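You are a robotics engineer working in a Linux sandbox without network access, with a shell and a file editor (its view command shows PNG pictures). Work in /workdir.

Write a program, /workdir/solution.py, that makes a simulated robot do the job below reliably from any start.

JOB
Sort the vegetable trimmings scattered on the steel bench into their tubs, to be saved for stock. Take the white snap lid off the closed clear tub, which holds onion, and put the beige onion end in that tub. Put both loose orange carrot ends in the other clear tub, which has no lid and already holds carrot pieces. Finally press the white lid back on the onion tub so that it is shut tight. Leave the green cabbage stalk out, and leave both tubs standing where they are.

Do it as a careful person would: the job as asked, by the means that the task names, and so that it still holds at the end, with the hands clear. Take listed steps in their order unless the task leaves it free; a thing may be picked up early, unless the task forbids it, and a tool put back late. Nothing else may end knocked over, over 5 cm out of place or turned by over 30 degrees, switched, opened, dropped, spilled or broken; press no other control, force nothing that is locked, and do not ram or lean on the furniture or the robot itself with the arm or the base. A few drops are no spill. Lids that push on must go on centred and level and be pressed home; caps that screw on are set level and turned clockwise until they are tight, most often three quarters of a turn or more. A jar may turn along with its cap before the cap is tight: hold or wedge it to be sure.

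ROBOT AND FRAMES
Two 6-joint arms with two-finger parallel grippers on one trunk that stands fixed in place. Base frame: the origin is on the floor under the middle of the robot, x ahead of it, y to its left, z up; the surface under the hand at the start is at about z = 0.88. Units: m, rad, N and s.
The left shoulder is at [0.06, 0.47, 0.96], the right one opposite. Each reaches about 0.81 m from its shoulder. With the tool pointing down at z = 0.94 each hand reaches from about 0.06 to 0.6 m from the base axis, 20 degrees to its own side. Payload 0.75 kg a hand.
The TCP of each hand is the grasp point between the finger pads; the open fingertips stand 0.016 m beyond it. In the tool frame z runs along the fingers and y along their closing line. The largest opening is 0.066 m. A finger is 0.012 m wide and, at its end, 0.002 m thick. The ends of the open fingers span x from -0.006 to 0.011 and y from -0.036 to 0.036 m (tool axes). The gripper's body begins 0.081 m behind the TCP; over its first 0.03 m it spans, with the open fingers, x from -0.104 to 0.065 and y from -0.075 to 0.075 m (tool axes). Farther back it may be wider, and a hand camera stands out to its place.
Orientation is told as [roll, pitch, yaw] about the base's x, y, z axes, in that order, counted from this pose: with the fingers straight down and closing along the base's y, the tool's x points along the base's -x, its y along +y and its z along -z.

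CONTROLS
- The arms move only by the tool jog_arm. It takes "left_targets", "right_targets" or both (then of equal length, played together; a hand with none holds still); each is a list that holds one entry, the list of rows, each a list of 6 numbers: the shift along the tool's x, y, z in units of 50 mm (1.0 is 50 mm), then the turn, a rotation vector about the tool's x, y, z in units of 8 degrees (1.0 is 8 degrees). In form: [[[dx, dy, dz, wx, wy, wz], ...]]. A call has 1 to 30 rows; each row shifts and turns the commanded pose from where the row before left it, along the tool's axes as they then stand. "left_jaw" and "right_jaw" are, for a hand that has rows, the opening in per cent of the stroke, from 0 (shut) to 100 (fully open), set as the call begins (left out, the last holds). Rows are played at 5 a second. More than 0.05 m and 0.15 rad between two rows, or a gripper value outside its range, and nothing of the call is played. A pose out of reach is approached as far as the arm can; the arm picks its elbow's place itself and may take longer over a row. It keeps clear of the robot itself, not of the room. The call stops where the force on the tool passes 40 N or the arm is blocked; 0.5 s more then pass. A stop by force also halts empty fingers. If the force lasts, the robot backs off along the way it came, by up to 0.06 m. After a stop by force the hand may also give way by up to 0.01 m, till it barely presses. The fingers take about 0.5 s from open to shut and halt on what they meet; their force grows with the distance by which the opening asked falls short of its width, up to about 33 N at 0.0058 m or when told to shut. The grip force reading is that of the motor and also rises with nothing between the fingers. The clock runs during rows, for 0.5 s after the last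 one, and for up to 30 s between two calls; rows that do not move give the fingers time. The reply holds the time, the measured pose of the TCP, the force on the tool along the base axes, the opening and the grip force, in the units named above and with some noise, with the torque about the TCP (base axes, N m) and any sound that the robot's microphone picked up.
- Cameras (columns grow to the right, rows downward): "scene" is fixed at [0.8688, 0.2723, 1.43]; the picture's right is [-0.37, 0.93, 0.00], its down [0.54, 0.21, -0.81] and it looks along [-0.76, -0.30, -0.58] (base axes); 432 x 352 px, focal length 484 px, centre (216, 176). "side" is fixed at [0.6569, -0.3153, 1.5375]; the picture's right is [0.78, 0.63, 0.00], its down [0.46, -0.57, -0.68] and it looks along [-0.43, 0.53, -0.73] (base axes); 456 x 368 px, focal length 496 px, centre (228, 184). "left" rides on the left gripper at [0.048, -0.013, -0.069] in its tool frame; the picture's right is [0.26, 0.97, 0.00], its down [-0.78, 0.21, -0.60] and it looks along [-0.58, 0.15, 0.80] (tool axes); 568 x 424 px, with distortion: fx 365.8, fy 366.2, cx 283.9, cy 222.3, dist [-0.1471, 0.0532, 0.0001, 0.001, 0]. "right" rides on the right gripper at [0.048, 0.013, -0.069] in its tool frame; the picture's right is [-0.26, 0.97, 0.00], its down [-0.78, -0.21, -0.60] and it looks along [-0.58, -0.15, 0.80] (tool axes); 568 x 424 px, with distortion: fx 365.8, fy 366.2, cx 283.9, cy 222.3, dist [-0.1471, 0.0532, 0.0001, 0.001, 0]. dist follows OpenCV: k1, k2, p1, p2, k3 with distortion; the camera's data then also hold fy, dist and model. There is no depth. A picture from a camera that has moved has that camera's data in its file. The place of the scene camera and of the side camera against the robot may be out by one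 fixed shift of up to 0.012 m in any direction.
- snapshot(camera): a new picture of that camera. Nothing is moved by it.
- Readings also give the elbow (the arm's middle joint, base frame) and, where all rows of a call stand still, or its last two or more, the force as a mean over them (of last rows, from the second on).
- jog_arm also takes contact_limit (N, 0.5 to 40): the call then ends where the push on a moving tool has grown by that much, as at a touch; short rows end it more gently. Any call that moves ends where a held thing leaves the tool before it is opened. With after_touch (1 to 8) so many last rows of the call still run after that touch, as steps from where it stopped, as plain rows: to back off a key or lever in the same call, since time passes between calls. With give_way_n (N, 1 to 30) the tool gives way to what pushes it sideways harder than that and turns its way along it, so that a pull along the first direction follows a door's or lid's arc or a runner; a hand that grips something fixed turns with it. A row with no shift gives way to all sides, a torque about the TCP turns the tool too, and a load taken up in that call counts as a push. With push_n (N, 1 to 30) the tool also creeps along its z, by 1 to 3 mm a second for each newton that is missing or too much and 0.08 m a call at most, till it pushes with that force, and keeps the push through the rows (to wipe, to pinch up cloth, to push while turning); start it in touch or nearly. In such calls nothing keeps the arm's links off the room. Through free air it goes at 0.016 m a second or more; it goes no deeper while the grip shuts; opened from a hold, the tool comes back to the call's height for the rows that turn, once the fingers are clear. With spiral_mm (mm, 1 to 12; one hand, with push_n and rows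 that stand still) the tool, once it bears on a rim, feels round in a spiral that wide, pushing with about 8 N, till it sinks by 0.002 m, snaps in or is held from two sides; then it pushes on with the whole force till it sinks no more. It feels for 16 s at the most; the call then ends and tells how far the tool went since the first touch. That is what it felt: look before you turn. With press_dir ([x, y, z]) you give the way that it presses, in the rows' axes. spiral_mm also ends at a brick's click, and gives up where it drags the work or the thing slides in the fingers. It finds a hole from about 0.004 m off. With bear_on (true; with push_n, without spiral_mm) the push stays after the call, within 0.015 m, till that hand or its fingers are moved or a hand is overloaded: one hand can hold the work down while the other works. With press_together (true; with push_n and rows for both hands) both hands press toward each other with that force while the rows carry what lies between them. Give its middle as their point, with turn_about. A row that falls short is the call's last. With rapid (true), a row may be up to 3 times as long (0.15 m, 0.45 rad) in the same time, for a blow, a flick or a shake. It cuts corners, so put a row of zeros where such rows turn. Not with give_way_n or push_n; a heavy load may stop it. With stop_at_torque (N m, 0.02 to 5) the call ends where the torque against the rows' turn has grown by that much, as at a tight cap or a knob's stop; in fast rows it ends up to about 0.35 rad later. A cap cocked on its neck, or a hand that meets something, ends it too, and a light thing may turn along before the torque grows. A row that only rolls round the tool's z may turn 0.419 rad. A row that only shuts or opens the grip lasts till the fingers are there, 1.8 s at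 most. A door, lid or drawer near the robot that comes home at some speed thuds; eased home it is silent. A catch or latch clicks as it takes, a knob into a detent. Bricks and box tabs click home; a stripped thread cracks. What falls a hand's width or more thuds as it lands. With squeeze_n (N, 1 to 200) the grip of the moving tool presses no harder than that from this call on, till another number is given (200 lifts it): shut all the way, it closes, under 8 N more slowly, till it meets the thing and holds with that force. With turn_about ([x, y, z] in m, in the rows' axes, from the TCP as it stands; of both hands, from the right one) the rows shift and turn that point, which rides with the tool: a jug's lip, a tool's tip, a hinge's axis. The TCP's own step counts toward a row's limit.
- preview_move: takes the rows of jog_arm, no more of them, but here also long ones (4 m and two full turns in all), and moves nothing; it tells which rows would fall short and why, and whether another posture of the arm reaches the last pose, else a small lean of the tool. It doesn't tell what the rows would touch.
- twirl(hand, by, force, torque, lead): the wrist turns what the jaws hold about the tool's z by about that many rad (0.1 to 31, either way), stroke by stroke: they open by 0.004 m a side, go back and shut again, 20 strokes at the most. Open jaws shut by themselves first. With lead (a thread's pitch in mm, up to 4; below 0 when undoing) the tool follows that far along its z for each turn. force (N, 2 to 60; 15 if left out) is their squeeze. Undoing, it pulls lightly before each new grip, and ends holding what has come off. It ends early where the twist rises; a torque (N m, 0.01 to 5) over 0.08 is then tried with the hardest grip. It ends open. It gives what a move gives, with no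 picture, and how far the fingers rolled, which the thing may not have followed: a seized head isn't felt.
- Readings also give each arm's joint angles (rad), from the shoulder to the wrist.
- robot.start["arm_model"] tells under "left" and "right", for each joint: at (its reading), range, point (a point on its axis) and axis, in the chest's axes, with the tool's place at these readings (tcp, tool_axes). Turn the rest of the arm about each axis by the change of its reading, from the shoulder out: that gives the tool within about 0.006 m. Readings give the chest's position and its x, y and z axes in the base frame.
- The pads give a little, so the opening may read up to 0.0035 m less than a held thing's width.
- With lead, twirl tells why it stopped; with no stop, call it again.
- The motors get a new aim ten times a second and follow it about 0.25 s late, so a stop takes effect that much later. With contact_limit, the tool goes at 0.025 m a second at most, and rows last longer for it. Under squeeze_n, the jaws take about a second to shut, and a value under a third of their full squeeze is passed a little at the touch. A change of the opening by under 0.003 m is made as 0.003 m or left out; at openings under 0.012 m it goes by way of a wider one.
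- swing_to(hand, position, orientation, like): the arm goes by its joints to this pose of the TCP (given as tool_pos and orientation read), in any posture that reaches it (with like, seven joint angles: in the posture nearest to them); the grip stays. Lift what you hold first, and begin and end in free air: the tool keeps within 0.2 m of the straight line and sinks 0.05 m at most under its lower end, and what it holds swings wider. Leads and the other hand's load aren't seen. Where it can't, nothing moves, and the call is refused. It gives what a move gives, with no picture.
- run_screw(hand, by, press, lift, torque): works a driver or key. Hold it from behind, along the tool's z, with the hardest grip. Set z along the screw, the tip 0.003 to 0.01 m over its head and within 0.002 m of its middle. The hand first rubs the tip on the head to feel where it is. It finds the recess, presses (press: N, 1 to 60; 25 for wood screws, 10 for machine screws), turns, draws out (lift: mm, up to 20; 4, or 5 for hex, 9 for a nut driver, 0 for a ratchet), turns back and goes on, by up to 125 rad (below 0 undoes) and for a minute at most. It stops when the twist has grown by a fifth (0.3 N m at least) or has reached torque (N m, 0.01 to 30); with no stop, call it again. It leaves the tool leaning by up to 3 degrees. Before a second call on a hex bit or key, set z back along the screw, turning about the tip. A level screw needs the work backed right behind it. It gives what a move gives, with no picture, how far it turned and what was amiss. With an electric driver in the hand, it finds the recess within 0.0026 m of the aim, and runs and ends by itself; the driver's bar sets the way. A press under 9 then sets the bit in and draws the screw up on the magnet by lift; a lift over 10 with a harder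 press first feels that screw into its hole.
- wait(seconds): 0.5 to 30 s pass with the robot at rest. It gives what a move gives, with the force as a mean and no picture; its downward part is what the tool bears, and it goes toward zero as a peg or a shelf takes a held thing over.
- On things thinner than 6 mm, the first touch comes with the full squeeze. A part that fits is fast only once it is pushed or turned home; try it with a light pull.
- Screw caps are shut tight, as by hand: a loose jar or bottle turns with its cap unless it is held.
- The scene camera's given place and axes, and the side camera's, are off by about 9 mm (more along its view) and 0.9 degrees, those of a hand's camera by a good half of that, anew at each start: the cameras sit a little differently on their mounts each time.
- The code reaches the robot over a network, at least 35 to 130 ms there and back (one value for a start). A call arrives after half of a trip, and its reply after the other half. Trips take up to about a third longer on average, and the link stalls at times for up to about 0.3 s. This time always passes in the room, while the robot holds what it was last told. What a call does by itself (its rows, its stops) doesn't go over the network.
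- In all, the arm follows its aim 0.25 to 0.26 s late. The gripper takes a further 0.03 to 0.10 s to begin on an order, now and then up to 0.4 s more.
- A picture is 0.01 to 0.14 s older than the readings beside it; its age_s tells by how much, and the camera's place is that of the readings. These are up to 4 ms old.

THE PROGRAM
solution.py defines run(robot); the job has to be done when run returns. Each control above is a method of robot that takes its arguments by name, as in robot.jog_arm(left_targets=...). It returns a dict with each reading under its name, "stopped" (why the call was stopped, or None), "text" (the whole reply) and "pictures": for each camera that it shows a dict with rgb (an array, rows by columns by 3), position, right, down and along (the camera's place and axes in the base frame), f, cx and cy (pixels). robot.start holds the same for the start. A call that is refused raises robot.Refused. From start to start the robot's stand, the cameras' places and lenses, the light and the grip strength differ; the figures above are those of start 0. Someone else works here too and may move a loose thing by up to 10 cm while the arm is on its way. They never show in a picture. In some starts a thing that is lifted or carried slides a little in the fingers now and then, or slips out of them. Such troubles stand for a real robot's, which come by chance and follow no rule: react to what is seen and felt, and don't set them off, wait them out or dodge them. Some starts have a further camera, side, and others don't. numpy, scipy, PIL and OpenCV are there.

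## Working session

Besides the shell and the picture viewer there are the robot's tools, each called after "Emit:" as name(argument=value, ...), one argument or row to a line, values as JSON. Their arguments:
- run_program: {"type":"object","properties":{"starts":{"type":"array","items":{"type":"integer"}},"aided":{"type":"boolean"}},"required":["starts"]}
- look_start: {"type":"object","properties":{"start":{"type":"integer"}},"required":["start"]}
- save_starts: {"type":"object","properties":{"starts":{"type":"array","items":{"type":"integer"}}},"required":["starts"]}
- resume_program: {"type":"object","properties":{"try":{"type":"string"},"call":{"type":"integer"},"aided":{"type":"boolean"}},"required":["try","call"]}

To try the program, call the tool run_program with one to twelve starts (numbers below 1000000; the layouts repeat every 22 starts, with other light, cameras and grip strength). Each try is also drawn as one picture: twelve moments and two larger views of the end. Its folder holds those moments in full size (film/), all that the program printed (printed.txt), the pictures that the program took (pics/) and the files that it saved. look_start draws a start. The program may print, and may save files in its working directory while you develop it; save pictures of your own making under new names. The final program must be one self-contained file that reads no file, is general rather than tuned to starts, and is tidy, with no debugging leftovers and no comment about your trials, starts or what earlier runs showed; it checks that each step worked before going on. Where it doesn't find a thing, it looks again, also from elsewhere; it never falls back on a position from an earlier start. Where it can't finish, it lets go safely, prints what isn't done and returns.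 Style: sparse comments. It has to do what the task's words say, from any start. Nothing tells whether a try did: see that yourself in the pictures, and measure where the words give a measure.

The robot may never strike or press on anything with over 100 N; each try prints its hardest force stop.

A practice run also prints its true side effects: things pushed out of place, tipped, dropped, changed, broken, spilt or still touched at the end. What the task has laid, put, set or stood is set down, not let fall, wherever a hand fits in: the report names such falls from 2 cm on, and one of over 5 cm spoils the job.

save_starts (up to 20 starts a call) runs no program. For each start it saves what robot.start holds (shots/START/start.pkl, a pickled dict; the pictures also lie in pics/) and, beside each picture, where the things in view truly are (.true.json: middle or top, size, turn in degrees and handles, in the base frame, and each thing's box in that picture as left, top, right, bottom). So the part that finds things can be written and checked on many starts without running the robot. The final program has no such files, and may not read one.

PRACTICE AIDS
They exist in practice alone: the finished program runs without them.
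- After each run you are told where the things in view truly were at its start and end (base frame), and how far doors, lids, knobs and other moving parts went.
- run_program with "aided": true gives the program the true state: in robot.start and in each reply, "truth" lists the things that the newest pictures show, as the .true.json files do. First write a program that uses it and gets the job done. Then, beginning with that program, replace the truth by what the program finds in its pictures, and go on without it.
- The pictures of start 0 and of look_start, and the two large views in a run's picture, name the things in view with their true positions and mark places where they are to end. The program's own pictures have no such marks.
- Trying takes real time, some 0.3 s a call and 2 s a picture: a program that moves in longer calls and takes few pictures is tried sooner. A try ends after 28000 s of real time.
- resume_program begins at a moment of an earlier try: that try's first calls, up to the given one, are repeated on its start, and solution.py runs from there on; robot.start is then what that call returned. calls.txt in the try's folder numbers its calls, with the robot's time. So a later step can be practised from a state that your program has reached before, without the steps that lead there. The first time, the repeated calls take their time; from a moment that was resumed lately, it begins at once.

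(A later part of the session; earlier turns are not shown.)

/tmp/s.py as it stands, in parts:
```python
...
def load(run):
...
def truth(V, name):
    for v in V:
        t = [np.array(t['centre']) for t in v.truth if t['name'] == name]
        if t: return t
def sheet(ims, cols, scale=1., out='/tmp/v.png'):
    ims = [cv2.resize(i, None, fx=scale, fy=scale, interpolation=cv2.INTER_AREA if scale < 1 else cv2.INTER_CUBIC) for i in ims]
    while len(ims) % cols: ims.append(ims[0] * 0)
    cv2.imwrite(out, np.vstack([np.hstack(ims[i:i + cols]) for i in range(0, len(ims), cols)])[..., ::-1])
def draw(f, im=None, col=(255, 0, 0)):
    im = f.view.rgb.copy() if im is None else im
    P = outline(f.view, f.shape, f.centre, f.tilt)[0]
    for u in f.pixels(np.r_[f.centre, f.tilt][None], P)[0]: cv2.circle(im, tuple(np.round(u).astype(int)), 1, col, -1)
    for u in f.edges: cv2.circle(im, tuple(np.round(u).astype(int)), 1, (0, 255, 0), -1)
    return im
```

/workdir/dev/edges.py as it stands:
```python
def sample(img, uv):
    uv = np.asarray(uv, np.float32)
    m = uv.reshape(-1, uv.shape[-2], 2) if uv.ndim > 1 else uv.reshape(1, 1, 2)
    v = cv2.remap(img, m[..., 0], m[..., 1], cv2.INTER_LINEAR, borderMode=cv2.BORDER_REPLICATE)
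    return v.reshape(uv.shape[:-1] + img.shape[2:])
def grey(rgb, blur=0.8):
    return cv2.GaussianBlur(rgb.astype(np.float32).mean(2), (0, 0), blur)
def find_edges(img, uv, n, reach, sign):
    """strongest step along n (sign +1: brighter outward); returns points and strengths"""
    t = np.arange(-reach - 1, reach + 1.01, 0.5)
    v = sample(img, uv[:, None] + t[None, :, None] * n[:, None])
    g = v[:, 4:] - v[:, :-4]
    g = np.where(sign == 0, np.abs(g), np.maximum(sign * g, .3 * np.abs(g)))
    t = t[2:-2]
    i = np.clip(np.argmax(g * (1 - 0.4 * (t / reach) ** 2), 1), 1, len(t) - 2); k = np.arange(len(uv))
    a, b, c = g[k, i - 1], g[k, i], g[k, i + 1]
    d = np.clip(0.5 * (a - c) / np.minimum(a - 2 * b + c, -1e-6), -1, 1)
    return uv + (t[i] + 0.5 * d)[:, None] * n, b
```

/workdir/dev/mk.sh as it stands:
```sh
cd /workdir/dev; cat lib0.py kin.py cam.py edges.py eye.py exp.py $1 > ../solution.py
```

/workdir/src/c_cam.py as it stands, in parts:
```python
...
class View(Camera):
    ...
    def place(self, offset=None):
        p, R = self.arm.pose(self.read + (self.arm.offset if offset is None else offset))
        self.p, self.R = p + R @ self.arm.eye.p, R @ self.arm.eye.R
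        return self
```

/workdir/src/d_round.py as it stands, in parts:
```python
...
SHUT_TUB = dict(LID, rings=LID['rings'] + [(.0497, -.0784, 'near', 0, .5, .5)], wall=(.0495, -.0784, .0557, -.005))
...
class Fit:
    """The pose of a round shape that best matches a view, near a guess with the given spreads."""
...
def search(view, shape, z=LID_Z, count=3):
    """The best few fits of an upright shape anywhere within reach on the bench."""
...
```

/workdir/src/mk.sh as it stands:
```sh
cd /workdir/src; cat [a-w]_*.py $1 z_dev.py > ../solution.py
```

Emit:
run_program(
  starts=[0,1,2,3],
  aided=true,
)

```text
start 0: the program ran to its end; ended at 210 s after 129 calls; force stops 0; side effects: onion tub was pushed out of place; onion tub is still touched; onion tub/cap is still touched; picture: runs/023_start0/film.png
truly, at the start (base frame, m): food tub middle [0.45, -0.02, 0.921], turned 90.0 degrees; onion end middle [0.349, 0.059, 0.89], turned 90.0 degrees; carrot end middle [0.352, 0.153, 0.889], turned 91.0 degrees; food tub middle [0.45, 0.24, 0.921], turned 90.0 degrees; carrot end middle [0.455, 0.11, 0.888], turned 91.0 degrees; food tub lid middle [0.45, -0.02, 0.961], turned 90.0 degrees; old carrot piece middle [0.437, 0.238, 0.892], turned 101.0 degrees; ramekin middle [0.41, -0.16, 0.9], turned 90.0 degrees; peeled onion half middle [0.424, -0.02, 0.895], turned 90.0 degrees; old carrot piece middle [0.469, 0.246, 0.893], turned 101.0 degrees; cabbage stalk middle [0.371, 0.36, 0.89], turned 90.0 degrees; peeled onion half middle [0.463, -0.043, 0.895], turned 90.0 degrees; peeled onion half middle [0.463, 0.002, 0.895], turned 90.0 degrees; table spoon middle [0.623, 0.25, 0.885], turned -179.0 degrees; fork middle [0.627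, 0.205, 0.885], turned 178.0 degrees; table spoon middle [0.621, 0.34, 0.885], turned -177.0 degrees
truly, at the end (base frame, m): food tub middle [0.485, -0.207, 0.987], turned 90.0 degrees; onion end middle [0.471, -0.029, 0.89], turned -33.0 degrees; carrot end middle [0.448, 0.217, 0.904], turned 121.0 degrees; food tub middle [0.449, 0.24, 0.921], turned 89.0 degrees; carrot end middle [0.453, 0.263, 0.896], turned 108.0 degrees; food tub lid middle [0.484, -0.199, 1.029], turned 91.0 degrees; peeled onion half middle [0.498, -0.23, 0.966], turned 90.0 degrees; peeled onion half middle [0.461, -0.205, 0.96], turned 90.0 degrees; peeled onion half middle [0.498, -0.19, 0.958], turned 89.0 degrees; ramekin middle [0.41, -0.16, 0.9], turned 90.0 degrees; dinner plate middle [0.65, -0.26, 0.892], turned 90.0 degrees; cabbage stalk middle [0.371, 0.36, 0.89], turned 90.0 degrees; old carrot piece middle [0.435, 0.238, 0.892], turned 100.0 degrees; old carrot piece middle [0.473, 0.244, 0.893], turned 88.0 degrees; table spoon middle [0.621, 0.34, 0.885], turned -177.0 degrees; sponge middle [0.59, 0.44, 0.896]
Not done: an open tub was not found

start 1: the program ran to its end; ended at 209 s after 140 calls; force stops 1, the hardest at 40 N; side effects: none; picture: runs/023_start1/film.png
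truly, at the start (base frame, m): food tub middle [0.4, -0.02, 0.921], turned 90.0 degrees; onion end middle [0.299, 0.059, 0.89], turned 90.0 degrees; carrot end middle [0.302, 0.153, 0.889], turned 91.0 degrees; food tub middle [0.4, 0.24, 0.921], turned 90.0 degrees; carrot end middle [0.405, 0.11, 0.888], turned 91.0 degrees; food tub lid middle [0.4, -0.02, 0.961], turned 90.0 degrees; old carrot piece middle [0.387, 0.238, 0.892], turned 101.0 degrees; peeled onion half middle [0.374, -0.02, 0.895], turned 90.0 degrees; old carrot piece middle [0.419, 0.246, 0.893], turned 101.0 degrees; peeled onion half middle [0.413, -0.043, 0.895], turned 90.0 degrees; cabbage stalk middle [0.321, 0.36, 0.89], turned 90.0 degrees; ramekin middle [0.36, -0.16, 0.9], turned 90.0 degrees; table spoon middle [0.573, 0.25, 0.885], turned -179.0 degrees; fork middle [0.577, 0.205, 0.885], turned 178.0 degrees; fork middle [0.587, 0.295, 0.885], turned -177.0 degrees; table spoon middle [0.571, 0.34, 0.885], turned -177.0 degrees
truly, at the end (base frame, m): food tub middle [0.411, -0.036, 0.921], turned 86.0 degrees; onion end middle [0.304, 0.085, 0.89], turned -24.0 degrees; carrot end middle [0.412, 0.234, 0.918], turned 103.0 degrees; food tub middle [0.4, 0.24, 0.921], turned 90.0 degrees; carrot end middle [0.399, 0.262, 0.899], turned 115.0 degrees; cabbage stalk middle [0.321, 0.36, 0.89], turned 90.0 degrees; old carrot piece middle [0.387, 0.238, 0.892], turned 102.0 degrees; old carrot piece middle [0.416, 0.246, 0.893], turned 92.0 degrees; ramekin middle [0.36, -0.16, 0.9], turned 90.0 degrees; sponge middle [0.54, 0.44, 0.896]; table spoon middle [0.571, 0.34, 0.885], turned -177.0 degrees; table spoon middle [0.573, 0.25, 0.885], turned -179.0 degrees; fork middle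 [0.587, 0.295, 0.885], turned -177.0 degrees; food tub lid middle [0.404, -0.024, 0.965], turned 81.0 degrees; dinner plate middle [0.6, -0.26, 0.892], turned 90.0 degrees; fork middle [0.577, 0.205, 0.885], turned 178.0 degrees

start 2: the program ran to its end; ended at 58 s after 34 calls; force stops 0; side effects: none; picture: runs/023_start2/film.png
truly, at the start (base frame, m): food tub middle [0.4, 0.03, 0.921], turned 90.0 degrees; onion end middle [0.299, 0.109, 0.89], turned 90.0 degrees; carrot end middle [0.302, 0.203, 0.889], turned 91.0 degrees; food tub middle [0.4, 0.29, 0.921], turned 90.0 degrees; carrot end middle [0.405, 0.16, 0.888], turned 91.0 degrees; old carrot piece middle [0.387, 0.288, 0.892], turned 101.0 degrees; old carrot piece middle [0.419, 0.296, 0.893], turned 101.0 degrees; cabbage stalk middle [0.321, 0.41, 0.89], turned 90.0 degrees; food tub lid middle [0.4, 0.03, 0.961], turned 90.0 degrees; table spoon middle [0.573, 0.3, 0.885], turned -179.0 degrees; peeled onion half middle [0.413, 0.052, 0.895], turned 90.0 degrees; peeled onion half middle [0.374, 0.03, 0.895], turned 90.0 degrees; fork middle [0.577, 0.255, 0.885], turned 178.0 degrees; table spoon middle [0.571, 0.39, 0.885], turned -177.0 degrees; fork middle [0.587, 0.345, 0.885], turned -177.0 degrees; peeled onion half middle [0.413, 0.007, 0.895], turned 90.0 degrees
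truly, at the end (base frame, m): food tub middle [0.4, 0.03, 0.921], turned 90.0 degrees; onion end middle [0.299, 0.109, 0.89], turned 90.0 degrees; carrot end middle [0.302, 0.203, 0.889], turned 91.0 degrees; food tub middle [0.4, 0.29, 0.921], turned 90.0 degrees; carrot end middle [0.405, 0.16, 0.888], turned 91.0 degrees; food tub lid middle [0.4, 0.03, 0.961], turned 90.0 degrees; peeled onion half middle [0.413, 0.007, 0.895], turned 90.0 degrees; ramekin middle [0.36, -0.11, 0.9], turned 90.0 degrees; peeled onion half middle [0.374, 0.03, 0.895], turned 90.0 degrees; peeled onion half middle [0.413, 0.052, 0.895], turned 90.0 degrees; old carrot piece middle [0.387, 0.288, 0.892], turned 101.0 degrees; old carrot piece middle [0.419, 0.296, 0.893], turned 101.0 degrees; dinner plate middle [0.6, -0.21, 0.892], turned 90.0 degrees; fork middle [0.577, 0.255, 0.885], turned 178.0 degrees; table spoon middle [0.573, 0.3, 0.885], turned -179.0 degrees; water glass middle [0.675, 0.172, 0.938], turned 90.0 degrees
Not done: lost the lid

start 3: the program ran to its end; ended at 217 s after 142 calls; force stops 0; side effects: dirty ramekin was pushed out of place; onion tub was pushed out of place; picture: runs/023_start3/film.png
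truly, at the start (base frame, m): food tub middle [0.45, -0.02, 0.921], turned 90.0 degrees; onion end middle [0.349, 0.059, 0.89], turned 90.0 degrees; carrot end middle [0.352, 0.153, 0.889], turned 91.0 degrees; food tub middle [0.45, 0.24, 0.921], turned 90.0 degrees; carrot end middle [0.455, 0.11, 0.888], turned 91.0 degrees; food tub lid middle [0.45, -0.02, 0.961], turned 90.0 degrees; old carrot piece middle [0.437, 0.238, 0.892], turned 101.0 degrees; ramekin middle [0.41, -0.16, 0.9], turned 90.0 degrees; peeled onion half middle [0.424, -0.02, 0.895], turned 90.0 degrees; old carrot piece middle [0.469, 0.246, 0.893], turned 101.0 degrees; cabbage stalk middle [0.371, 0.36, 0.89], turned 90.0 degrees; peeled onion half middle [0.463, 0.002, 0.895], turned 90.0 degrees; table spoon middle [0.623, 0.25, 0.885], turned -179.0 degrees; fork middle [0.627, 0.205, 0.885], turned 178.0 degrees; table spoon middle [0.621, 0.34, 0.885], turned -177.0 degrees; fork middle [0.637, 0.295, 0.885], turned -177.0 degrees
truly, at the end (base frame, m): food tub middle [0.477, -0.174, 0.921], turned 73.0 degrees; onion end middle [0.495, -0.175, 0.901], turned -4.0 degrees; carrot end middle [0.447, 0.243, 0.905], turned 102.0 degrees; food tub middle [0.45, 0.24, 0.921], turned 90.0 degrees; carrot end middle [0.46, 0.223, 0.896], turned 101.0 degrees; cabbage stalk middle [0.371, 0.36, 0.89], turned 90.0 degrees; ramekin middle [0.394, -0.2, 0.9], turned 59.0 degrees; old carrot piece middle [0.433, 0.238, 0.892], turned 101.0 degrees; old carrot piece middle [0.477, 0.251, 0.893], turned 111.0 degrees; peeled onion half middle [0.478, -0.201, 0.895], turned 68.0 degrees; peeled onion half middle [0.451, -0.17, 0.895], turned 88.0 degrees; peeled onion half middle [0.487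, -0.15, 0.895], turned 70.0 degrees; table spoon middle [0.621, 0.34, 0.885], turned -177.0 degrees; table spoon middle [0.623, 0.25, 0.885], turned -179.0 degrees; fork middle [0.637, 0.295, 0.885], turned -177.0 degrees
```

```bash
cd /workdir/runs && cat > /tmp/tr.py <<'EOF'
import sys,re,glob
run=glob.glob(f'/workdir/runs/{sys.argv[1]}')[0]; a=int(sys.argv[2]) if len(sys.argv)>2 else 0; b=int(sys.argv[3]) if len(sys.argv)>3 else 9999
full=len(sys.argv)>4
n=0; last={}
for l in open(run+'/trace.txt'):
    l=l.rstrip()
    m=re.match(r'#(\d+) (\S+) (.*)',l)
    if m:
        n=int(m[1]); fn=[x for x in m[2].split('<') if x not in('play','<genexpr>','<dictcomp>','genexpr>','','do','run','call')]
        rest=m[3]
        if ' n=' not in rest:
            T=re.findall(r'([a-z ]+)=(\[[^\]]*\]/\d+)',rest); ch=[]
            for k,v in T:
                if (k,v) not in last: ch.append(k.strip()+v.replace(' ','').replace('0.','.'))
                last[(k,v)]=1
            l=f"#{n} {rest.split()[0]} pic "+' '.join(ch)
        else:
            if not full and not re.search(r"t=[\d.]+ +\S",rest): continue
            l=f"#{n} {'<'.join(fn[:2])} "+rest.replace(', ',',').replace('0.','.') if False else f"#{n} {'<'.join(fn[:2])} "+rest.replace(', ',',')
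    else: l='   '+re.sub(r'\s+',' ',l).replace('array','').replace('np.float64','').replace('np.True_','T').replace('np.False_','F').replace(', ',',').replace('( ','(').replace('[ ','[')
    if a<=n<=b: print(l[:260])
EOF
python3 /tmp/tr.py 023_start0 0 62 | tail -62; echo; python3 /tmp/tr.py 023_start2 20
```

```text
#3 left pic left tub[.45,-.02,.921]/0 onion end[.349,.059,.89]/9 carrot end[.352,.153,.889]/15 tub[.45,.24,.921]/0 carrot end[.455,.11,.888]/24 tub lid[.45,-.02,.961]/0
#5 left pic 
#7 left pic 
#9 left pic 
    circle [(([0.446,-0.014,0.958]),(0.9),105),(([0.448,-0.013,0.957]),(0.9),105),(([0.444,-0.015,0.957]),(0.82),94)]
    cal [0.4629 -0.0069 0.9609] [0.1 0.1 0.2 -4.1 -1. -2.6] [0. -0. 0. 0. -0. 0.]
#12 right pic right tub[.45,-.02,.921]/0
#14 right pic 
#16 right pic 
    circle [(([0.447,-0.015,0.963]),(0.97),91),(([0.445,-0.015,0.964]),(0.93),86),(([0.448,-0.014,0.964]),(0.88),93)]
    cal [0.444 -0.0228 0.9608] [2.3 0.2 0.1 -4. -1. -2.6] [0.4 -0.2 -0. -1.4 1.8 0.2]
#19 left pic 
#21 left pic 
#23 left pic 
    open tub [0.449 0.2378 0.9601] 0.8726 137
#27 right pic 
    side [0.4427 -0.0217 0.9632] [0.2031 0.4536] 0.9326 83
    cal [0.4459 -0.0211 0.961 ] [2.1 0.1 0.1 -4. -1. -2.6] [0.4 0.1 -0.3 -1.4 1.6 0.1]
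#29 right pic 
    side [0.4458 -0.0214 0.9614] [0.1603 0.4021] 0.9524 80
    cal [0.4458 -0.0212 0.9611] [2.1 0.1 0.1 -4. -1. -2.6] [0.4 0.1 -0.3 -1.4 1.6 -0. ]
#32 right pic 
    near [0.446 -0.0217 0.9613] [0.156 0.5238] 0.9398 78
#35 left pic 
    side [0.4451 -0.027 0.9597] [2.781 1.4733] 0.7253 66
    cal [0.4484 -0.0234 0.9611] [1.9 0.5 -0.3 -3.7 -1.3 -2.6] [0. 0.1 -0.3 -1.4 1.6 -0. ]
#37 left pic 
    side [0.4482 -0.0227 0.9593] [-0.2083 0.7433] 0.8 68
    cal [0.4481 -0.0231 0.9611] [1.8 0.5 -0.4 -3.7 -1.1 -2.8] [0.1 0.1 -0.3 -1.4 1.6 -0. ]
#40 left pic 
    near [0.4486 -0.0231 0.9602] [-0.4656 0.6014] 0.8554 71
    rim 0.062 -0.01 14 None [([62.2,-0.7,-8.6]),([61.9,-1.9,-9.7])]
    rim 0.056 -0.01 14 None [([55.4,0.7,-9.4]),([56.6,-0.9,-9.5])]
    rim 0.056 0.001 14 None [([55.8,0.8,-4. ]),([56.9,2.2,-5.1])]
    rim 0.056 0.001 14 None [([56.5,-0.2,-4.4]),([56.2,1.4,-2.1])]
    rim 0.0563 0.001 14 8 [([56.4,-0.8,-4.6]),([54.7,1.5,-1.8])]
    rim 0.0555 0.001 14 14 [([54.5,1.5,0.5]),([55.1,1. ,-1.3])]
#47 both_to_rim<pry left n=3 p=[0.4565,0.0475,1.0105] F=[-4.5,24.2,-10.0] w=0.066 right n=3 p=[0.464,-0.0813,0.993] F=[1.9,-23.9,-10.6] w=0.066 t=70.4  ['heard: pop']
    rim 0.0548 0.001 16 17 [([52.6,0.9,2.6]),([55.4,2.5,-6. ])]
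    POP True 17 16
    rim 0.054 -0.005 14 8.5 [([54.9,2.1,-5.9]),([54.8,1.8,-4.6])]
    rim 0.0549 -0.007 14 0 [([56.6,1.8,-10.8]),([55.2,-0.4,-5.5])]
    rim 0.056 0.022 14 None [([55.8,1.9,18.3]),([56.8,3.2,16.4])]
    rim 0.051 0.04 9 None [([55.2,6.8,30.4]),([56.1,-1.1,37.5])]
#52 right pic right tub[.454,-.021,.958]/4 tub lid[.456,-.018,1.001]/3
#57 left pic left tub[.454,-.017,.985]/10 tub lid[.452,-.011,1.027]/9
#60 left pic left tub[.484,-.205,.992]/10 tub lid[.483,-.198,1.034]/9
    pieces [('carrot',T,([0.451,0.104,0.89 ]),174),('onion',T,([0.349,0.057,0.89 ]),174)]
#62 left pic 
    pieces [('carrot',F,([0.45 ,0.099,0.89 ]),5),('onion',T,([0.349,0.058,0.89 ]),173)]

#21 left pic 
#23 left pic 
    open tub [0.4019 0.2852 0.9592] 0.8182 126
#27 right pic 
    side [0.3994 0.0255 0.961 ] [-0.1966 0.3723] 0.978 89
    cal [0.4018 0.0258 0.9615] [-0.6 0.1 0.4 -0.1 -0.6 0.9] [-0.2 -0.1 -0. -0.8 0.5 1.9]
#29 right pic 
    side [0.4021 0.0259 0.9615] [0.055 0.0872] 0.9878 81
    cal [0.4018 0.0258 0.9615] [-0.6 0.1 0.4 -0.1 -0.6 0.9] [-0.2 -0.1 -0. -0.9 0.5 1.9]
#31 right pic 
    near [0.4019 0.0262 0.9612] [0.0238 0.2511] 0.9494 75
#34 left pic 
    side [0.4128 0.0416 0.9588] [0.2019 -0.3341] 0.9176 78
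```

```bash
cd /workdir/runs && python3 /tmp/tr.py 023_start2 0 20; grep -n '^#3[2-4]' 023_start2/trace.txt | cut -c1-420; echo; python3 /tmp/tr.py 023_start1 26
```

```text
#3 left pic left tub[.4,.03,.921]/0 onion end[.299,.109,.89]/9 carrot end[.302,.203,.889]/15 tub[.4,.29,.921]/0 carrot end[.405,.16,.888]/24 tub lid[.4,.03,.961]/0
#5 left pic 
#7 left pic 
#9 left pic 
    circle [(([0.397,0.022,0.965]),(0.74),78),(([0.395,0.022,0.965]),(0.88),92),(([0.396,0.023,0.964]),(0.84),92)]
    cal [0.3988 0.0224 0.9617] [-0.2 0.2 0.3 -0. -0.7 0.9] [-0. 0. -0. 0. 0. -0.]
#12 right pic right tub[.4,.03,.921]/0
#14 right pic 
#16 right pic 
    circle [(([0.397,0.032,0.962]),(0.95),105),(([0.397,0.031,0.961]),(0.99),117),(([0.398,0.032,0.963]),(0.9),100)]
    cal [0.4007 0.0246 0.9615] [-0.5 0.2 0.4 -0.1 -0.7 0.9] [-0.1 -0.3 0.3 -1. 0.5 2.2]
#19 left pic 
42:#32 travel<reach_rim<take_lid<do left n=11 p=[0.377, 0.1393, 1.0794] F=[1.9, 0.6, 6.4] w=0.0661 t=56.7  
43:#33 move<reach_rim<take_lid<do left n=2 p=[0.3829, 0.1286, 1.0525] F=[2.4, 1.0, 6.8] w=0.0661 t=57.7  
44:#34 reach_rim<take_lid<do<run left tub=[0.4, 0.03, 0.921]/0 onion end=[0.299, 0.109, 0.89]/9 carrot end=[0.302, 0.203, 0.889]/15 tub=[0.4, 0.29, 0.921]/0 carrot end=[0.405, 0.16, 0.888]/24 tub lid=[0.4, 0.03, 0.961]/0

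#27 right pic 
    side [0.3985 -0.0217 0.9602] [-0.0205 0.1048] 0.9438 84
    cal [0.3976 -0.0216 0.9604] [1.1 0.2 0.1 -2.2 -0.6 0.8] [1.1 -0.3 0.6 -2.7 -0.6 1.2]
#29 right pic 
    side [0.3973 -0.0219 0.9602] [-0.0797 0.2104] 0.9878 81
    cal [0.3976 -0.0216 0.9605] [1.1 0.2 0. -2.2 -0.6 0.8] [1.1 -0.3 0.5 -2.7 -0.6 1.1]
#31 right pic 
    near [0.3974 -0.0217 0.9606] [-0.0827 0.0325] 0.9375 75
#34 left pic 
    side [0.3948 -0.0212 0.9591] [0.0455 0.4177] 0.9 90
    cal [0.3972 -0.0213 0.9606] [0.9 0.2 0. -1.7 -0.5 0.4] [1.2 -0.3 0.5 -2.7 -0.6 1.1]
#36 left pic 
    side [0.3971 -0.0209 0.9602] [-0.3409 0.541 ] 0.8478 78
    cal [0.3956 -0.0201 0.9607] [0.9 -0.1 0.4 -1.6 -0.5 0.1] [1.4 -0.3 0.5 -2.7 -0.6 1.1]
#39 left pic 
    near [0.396 -0.0198 0.9605] [-0.2324 0.5182] 0.8736 76
    rim 0.062 -0.01 14 None [([63. ,0.7,-10.2]),([62.8,1. ,-10.4])]
    rim 0.056 -0.01 14 None [([55.4,0.4,-10.9]),([55.2,0.1,-10.3])]
    rim 0.056 0.001 14 None [([56.3,-0.9,-5.2]),([58.8,-2.1,-4.2])]
    rim 0.056 0.001 14 None [([57.1,4.1,-1. ]),([56.2,1.9,-2.2])]
    rim 0.0567 0.001 14 8 [([57.3,-0.2,-3.9]),([54.9,1.5,-0.8])]
    rim 0.0561 0.001 14 14 [([54.8,1.3,-0.1]),([57. ,1. ,-2.3])]
    rim 0.0559 0.001 16 17 [([55.5,0.9,-2. ]),([55.9,1.3,-2. ])]
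#47 both_to_rim<pry left n=3 p=[0.3922,0.0377,1.0029] F=[-1.9,19.7,-9.7] w=0.0659 right n=3 p=[0.4148,-0.0787,1.0012] F=[5.3,-17.3,-10.0] w=0.0659 t=67.6  ['heard: pop']
    rim 0.0557 0.001 19 19 [([51.3,-6.3,0.4]),([48.3,8.2,-4.5])]
    POP True 19 19
    rim 0.0498 -0.005 14 9.5 [([51.2,0.8,-6.3]),([49.2,3.5,-5.4])]
    rim 0.0502 -0.007 14 0 [([51.4,-1.4,-12.3]),([52.7,-2.8,-6.5])]
    rim 0.056 0.022 14 None [([57.8,1.9,17. ]),([58.6,0.1,18.6])]
    rim 0.051 0.04 9 None [([52.5,0.5,35.2]),([49.3,0.5,39.6])]
#52 right pic right tub[.403,-.021,.921]/0 tub lid[.397,-.009,.966]/6
#57 left pic left tub[.403,-.021,.921]/0
#60 left pic 
    pieces [('carrot',T,([0.398,0.107,0.89 ]),173)]
#62 left pic 
    pieces [('carrot',F,([0.299,0.153,0.89 ]),4),('carrot',F,([0.384,0.233,0.89 ]),1),('carrot',F,([0.402,0.115,0.89 ]),37),('carrot',F,([0.418,0.245,0.89 ]),13),('onion',T,([0.296,0.059,0.89 ]),171)]
#64 left pic 
    pieces [('carrot',F,([0.399,0.104,0.89 ]),163),('onion',T,([0.296,0.061,0.89 ]),172)]
    grasp miss [-0.3811 0.5804 1.1255]
#73 move<put left n=12 p=[0.3994,-0.0223,0.9848] F=[-0.7,0.6,1.6] w=0.0326 t=110.4 stopped in row 5 (left hand): the force on the tool changed by as much as was asked; the commanded pose now lies on the row's line,as far along as the tool got ["stopped in row 
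    put miss [-4.061 -2.7832 56.1391]
#77 left pic left tub[.411,-.037,.921]/0 onion end[.398,-.027,.979]/14 tub lid[.406,-.027,.965]/6
    pieces [('carrot',T,([0.398,0.106,0.89 ]),172),('onion',F,([0.456,-0.109,0.89 ]),53)]
#79 left pic 
    pieces [('carrot',T,([0.4 ,0.107,0.89 ]),168)]
    grasp miss [-1.786 0.1997 0.5035]
    put miss [0.0479 0.5429 -0.579 ]
#92 left pic carrot end[.398,.261,.901]/28
    pieces [('onion',F,([0.457,-0.11 ,0.89 ]),52)]
#94 left pic 
    pieces [('carrot',F,([0.299,0.153,0.89 ]),3),('carrot',F,([0.399,0.245,0.89 ]),134)]
#96 left pic 
    pieces [('carrot',T,([0.299,0.154,0.89 ]),5)]
    grasp miss [1.8363 0.5271 -0.4915]
    put miss [2.1197 -0.0397 2.5371]
#109 left pic carrot end[.412,.234,.918]/4 carrot end[.399,.262,.899]/34
    open tub [0.3994 -0.0229 0.9688] 0.5811 86
#111 left pic 
    tub [0.395 -0.0196 0.9748] 0.4565
#113 left pic 
    held lid [0.404 -0.0301 0.9647] [-3.4667 -0.658 ] 0.8261 57 [0.0013 -0.0445 0.0587]
#116 left pic 
#118 left pic 
#122 left pic 
    laid [0.4039 -0.0296 0.9649] [-3.1332 -0.4695] 0.7453 79
#126 right pic right tub[.411,-.037,.921]/0
#136 press_lid right n=2 p=[0.4042,-0.0395,0.9895] F=[0.0,-0.1,1.3] w=0.0003 t=203.4 stopped in row 2 (right hand): the force on the tool passed its limit at 40 N (the readings are from after the stop); the commanded pose is now the measured one ['stops so far
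    SNAP 27
#137 move<shift right n=3 p=[0.4047,-0.0403,1.0111] F=[0.0,0.6,-10.3] w=0.0 t=204.6  ['stops so far: 1,the hardest at 40 N']
#138 move<shift right n=4 p=[0.4035,-0.0387,1.093] F=[-0.1,-0.9,-9.5] w=0.0 t=205.9  ['stops so far: 1,the hardest at 40 N']
#139 right pic right tub[.411,-.036,.921]/0 onion end[.304,.085,.89]/9 tub lid[.404,-.024,.965]/6
#140 travel<park right n=10 p=[0.2998,-0.3786,1.1575] F=[11.8,4.9,8.5] w=0.0656 t=208.5  ['stops so far: 1,the hardest at 40 N']
```

```bash
cd /workdir && cat > /tmp/u6.py <<'EOF'
exec(open('/tmp/s.py').read())
ims=[]
for run,offs,calls in (('023_start2',[-0.6,0.1,0.4,-0.1,-0.6,0.9],(34,)),('023_start0',[2.1,0.1,0.1,-4.,-1.,-2.6],(35,37))):
    arms,V=load(run); c=truth(V,'food tub lid')[0]; arms['left'].offset=np.radians(offs)
    for v in V:
        if v.call in calls:
            f=Fit(v.place(),SHUT_TUB,c,.012,.04); print(f.centre,np.degrees(f.tilt),f.share,v.read,arms['left'].eye.quality,arms['left'].eye.p); ims.append(draw(f))
L=pickle.load(open('/workdir/runs/023_start2/log.pkl','rb')); print(L[33][2]['text']); print({k:v for k,v in L[34][2]['pictures']['left'].items() if k!='rgb'})
sheet(ims,3,1.1)
EOF
python3 /tmp/u6.py
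```

```text
[0.4126 0.0411 0.9596] [ 0.1339 -0.3936] 0.9176470588235294 [ 0.489   0.021   2.0299  1.52    0.8496 -0.3623] 0.984375 [ 0.0438 -0.009  -0.0641]
[ 0.4452 -0.0279  0.9595] [2.4969 1.3296] 0.782608695652174 [ 0.4907  0.2014  1.7931  1.5586  0.8101 -0.2229] 1.0 [ 0.0462 -0.0142 -0.0669]
[ 0.4429 -0.0236  0.96  ] [-0.1407  0.6523] 0.8117647058823529 [ 0.526   0.2961  1.8288  1.8021  0.8445 -0.4781] 1.0 [ 0.0462 -0.0142 -0.0669]
t: 57.7
left_tool_pos: [0.3829, 0.1286, 1.0525]
left_orientation: [-1.225, -0.017, 0.154]
left_contact_force: [2.4, 1.0, 6.8]
left_ft_torque: [-0.11, 0.08, -0.44]
left_width: 0.0661
left_grip_force: 0.0
left_joint angles: [0.489, 0.021, 0.0, 2.03, 1.52, 0.85, -0.363]
left_elbow: [0.1179, 0.439, 1.259]
right_tool_pos: [0.4205, -0.0491, 0.9868]
right_orientation: [1.339, -0.024, 0.166]
right_contact_force: [2.0, 0.1, 4.4]
right_ft_torque: [-0.03, 0.01, 0.27]
right_width: 0.0661
right_grip_force: 0.1
right_joint angles: [0.529, 0.513, 0.0, 1.616, 1.56, 1.138, -0.539]
right_elbow: [0.2321, -0.3692, 1.192]
left joints allow a turn about the tool's z of: [2.618, -3.316]
chest position: [-0.0, 0.0001, 0.96]
chest axes: [[1.0, 0.0, 0.0], [0.0, 1.0, 0.0], [0.0, 0.0, 1.0]]
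{'position': array([0.3248, 0.1811, 1.0871]), 'right': array([-0.2901,  0.2839, -0.9139]), 'down': array([0.6683, 0.7436, 0.0189]), 'along': array([ 0.685 , -0.6053, -0.4054]), 'f': 365.8, 'cx': 283.9, 'cy': 222.3, 'fy': 366.2, 'dist': array([-0.1471,  0.0532,  0.0001,  0.001 ,  0.    ]), 'model': 'radial', 'age_s': 0.052}
```

View /tmp/v.png

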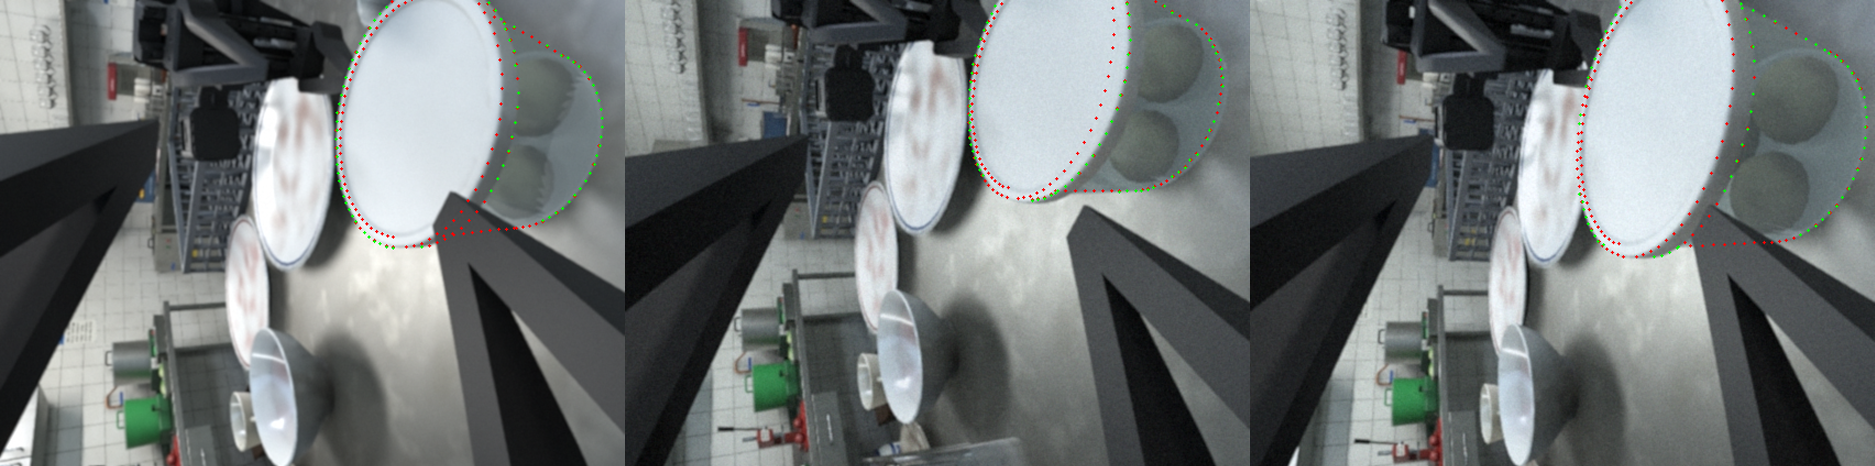

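```bash
cd /workdir/src && cat > x2.py <<'EOF'
def run(robot):
    for c in ('right', 'left', 'scene'): r = robot.snapshot(camera=c)
    print([(t['name'], t['centre'], t['tilt']) for t in robot.truth('food tub') + robot.truth('food tub lid')])
    print(robot.truth('food tub lid'), robot.truth('food tub'))
EOF
sh mk.sh x2.py
```

```text
(no output)
```

Emit:
resume_program(
  try="023_start1",
  call=47,
  aided=true,
)

```text
start 1: the program ran to its end; ended at 68 s after 3 calls; force stops 0; side effects: onion tub is still touched; picture: runs/024_start1/film.png
truly, at the start (base frame, m): food tub middle [0.4, -0.02, 0.921], turned 90.0 degrees; onion end middle [0.299, 0.059, 0.89], turned 90.0 degrees; carrot end middle [0.302, 0.153, 0.889], turned 91.0 degrees; food tub middle [0.4, 0.24, 0.921], turned 90.0 degrees; carrot end middle [0.405, 0.11, 0.888], turned 91.0 degrees; food tub lid middle [0.4, -0.02, 0.961], turned 90.0 degrees; old carrot piece middle [0.387, 0.238, 0.892], turned 101.0 degrees; peeled onion half middle [0.374, -0.02, 0.895], turned 90.0 degrees; old carrot piece middle [0.419, 0.246, 0.893], turned 101.0 degrees; peeled onion half middle [0.413, -0.043, 0.895], turned 90.0 degrees; cabbage stalk middle [0.321, 0.36, 0.89], turned 90.0 degrees; ramekin middle [0.36, -0.16, 0.9], turned 90.0 degrees; table spoon middle [0.573, 0.25, 0.885], turned -179.0 degrees; fork middle [0.577, 0.205, 0.885], turned 178.0 degrees; fork middle [0.587, 0.295, 0.885], turned -177.0 degrees; table spoon middle [0.571, 0.34, 0.885], turned -177.0 degrees
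truly, at the end (base frame, m): food tub middle [0.394, -0.02, 0.955], turned 89.0 degrees; onion end middle [0.299, 0.059, 0.89], turned 90.0 degrees; carrot end middle [0.302, 0.153, 0.889], turned 91.0 degrees; food tub middle [0.4, 0.24, 0.921], turned 90.0 degrees; carrot end middle [0.405, 0.11, 0.888], turned 91.0 degrees; food tub lid middle [0.392, -0.025, 0.996], turned 89.0 degrees; peeled onion half middle [0.404, 0.006, 0.933], turned 60.0 degrees; peeled onion half middle [0.403, -0.038, 0.927], turned 94.0 degrees; peeled onion half middle [0.368, -0.015, 0.929], turned 103.0 degrees; ramekin middle [0.36, -0.16, 0.9], turned 90.0 degrees; old carrot piece middle [0.387, 0.238, 0.892], turned 101.0 degrees; old carrot piece middle [0.419, 0.246, 0.893], turned 101.0 degrees; fork middle [0.577, 0.205, 0.885], turned 178.0 degrees; dinner plate middle [0.6, -0.26, 0.892], turned 90.0 degrees; table spoon middle [0.573, 0.25, 0.885], turned -179.0 degrees; water glass middle [0.675, 0.122, 0.938], turned 90.0 degrees
[('food tub', [0.394, -0.02, 0.955], 7), ('food tub', [0.4, 0.24, 0.921], 0), ('food tub lid', [0.392, -0.025, 0.996], 7)]
[{'name': 'food tub lid', 'centre': [0.392, -0.025, 0.996], 'size': [0.122, 0.122, 0.01], 'yaw': 89.0, 'tilt': 7, 'foot_top_z': [0.982, 1.009]}] [{'name': 'food tub', 'centre': [0.394, -0.02, 0.955], 'size': [0.114, 0.114, 0.082], 'yaw': 89.0, 'tilt': 7, 'foot_top_z': [0.906, 1.004]}, {'name': 'food tub', 'centre': [0.4, 0.24, 0.921], 'size': [0.114, 0.114, 0.082], 'yaw': 90.0, 'tilt': 0, 'foot_top_z': [0.88, 0.962]}]
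```

Emit:
resume_program(
  try="023_start0",
  call=47,
  aided=true,
)

```text
start 0: the program ran to its end; ended at 71 s after 3 calls; force stops 0; side effects: onion tub is still touched; onion tub/cap is still touched; picture: runs/025_start0/film.png
truly, at the start (base frame, m): food tub middle [0.45, -0.02, 0.921], turned 90.0 degrees; onion end middle [0.349, 0.059, 0.89], turned 90.0 degrees; carrot end middle [0.352, 0.153, 0.889], turned 91.0 degrees; food tub middle [0.45, 0.24, 0.921], turned 90.0 degrees; carrot end middle [0.455, 0.11, 0.888], turned 91.0 degrees; food tub lid middle [0.45, -0.02, 0.961], turned 90.0 degrees; old carrot piece middle [0.437, 0.238, 0.892], turned 101.0 degrees; ramekin middle [0.41, -0.16, 0.9], turned 90.0 degrees; peeled onion half middle [0.424, -0.02, 0.895], turned 90.0 degrees; old carrot piece middle [0.469, 0.246, 0.893], turned 101.0 degrees; cabbage stalk middle [0.371, 0.36, 0.89], turned 90.0 degrees; peeled onion half middle [0.463, -0.043, 0.895], turned 90.0 degrees; peeled onion half middle [0.463, 0.002, 0.895], turned 90.0 degrees; table spoon middle [0.623, 0.25, 0.885], turned -179.0 degrees; fork middle [0.627, 0.205, 0.885], turned 178.0 degrees; table spoon middle [0.621, 0.34, 0.885], turned -177.0 degrees
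truly, at the end (base frame, m): food tub middle [0.45, -0.018, 0.925], turned 90.0 degrees; onion end middle [0.349, 0.059, 0.89], turned 90.0 degrees; carrot end middle [0.352, 0.153, 0.889], turned 91.0 degrees; food tub middle [0.45, 0.24, 0.921], turned 90.0 degrees; carrot end middle [0.455, 0.11, 0.888], turned 91.0 degrees; food tub lid middle [0.45, -0.021, 0.966], turned 90.0 degrees; peeled onion half middle [0.462, -0.038, 0.898], turned 90.0 degrees; peeled onion half middle [0.463, 0.006, 0.901], turned 90.0 degrees; peeled onion half middle [0.424, -0.016, 0.9], turned 90.0 degrees; ramekin middle [0.41, -0.16, 0.9], turned 90.0 degrees; old carrot piece middle [0.437, 0.238, 0.892], turned 101.0 degrees; old carrot piece middle [0.469, 0.246, 0.893], turned 101.0 degrees; fork middle [0.627, 0.205, 0.885], turned 178.0 degrees; dinner plate middle [0.65, -0.26, 0.892], turned 90.0 degrees; table spoon middle [0.623, 0.25, 0.885], turned -179.0 degrees; water glass middle [0.725, 0.122, 0.938], turned 90.0 degrees
[('food tub', [0.45, -0.018, 0.925], 5), ('food tub', [0.45, 0.24, 0.921], 0), ('food tub lid', [0.45, -0.021, 0.966], 5)]
[{'name': 'food tub lid', 'centre': [0.45, -0.021, 0.966], 'size': [0.122, 0.122, 0.01], 'yaw': 90.0, 'tilt': 5, 'foot_top_z': [0.956, 0.977]}] [{'name': 'food tub', 'centre': [0.45, -0.018, 0.925], 'size': [0.114, 0.114, 0.082], 'yaw': 90.0, 'tilt': 5, 'foot_top_z': [0.879, 0.971]}, {'name': 'food tub', 'centre': [0.45, 0.24, 0.921], 'size': [0.114, 0.114, 0.082], 'yaw': 90.0, 'tilt': 0, 'foot_top_z': [0.88, 0.962]}]
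```

```bash
cd /workdir && python3 - <<'EOF'
exec(open('/tmp/s.py').read())
ims=[]
for r in ('024_start1','025_start0'):
    for f in sorted(glob.glob(f'/workdir/runs/{r}/pics/*.png'))[-3:]: ims.append(cv2.resize(cv2.imread(f)[...,::-1],(568,424)))
sheet(ims,3,1.1)
EOF
```

```text
(no output)
```

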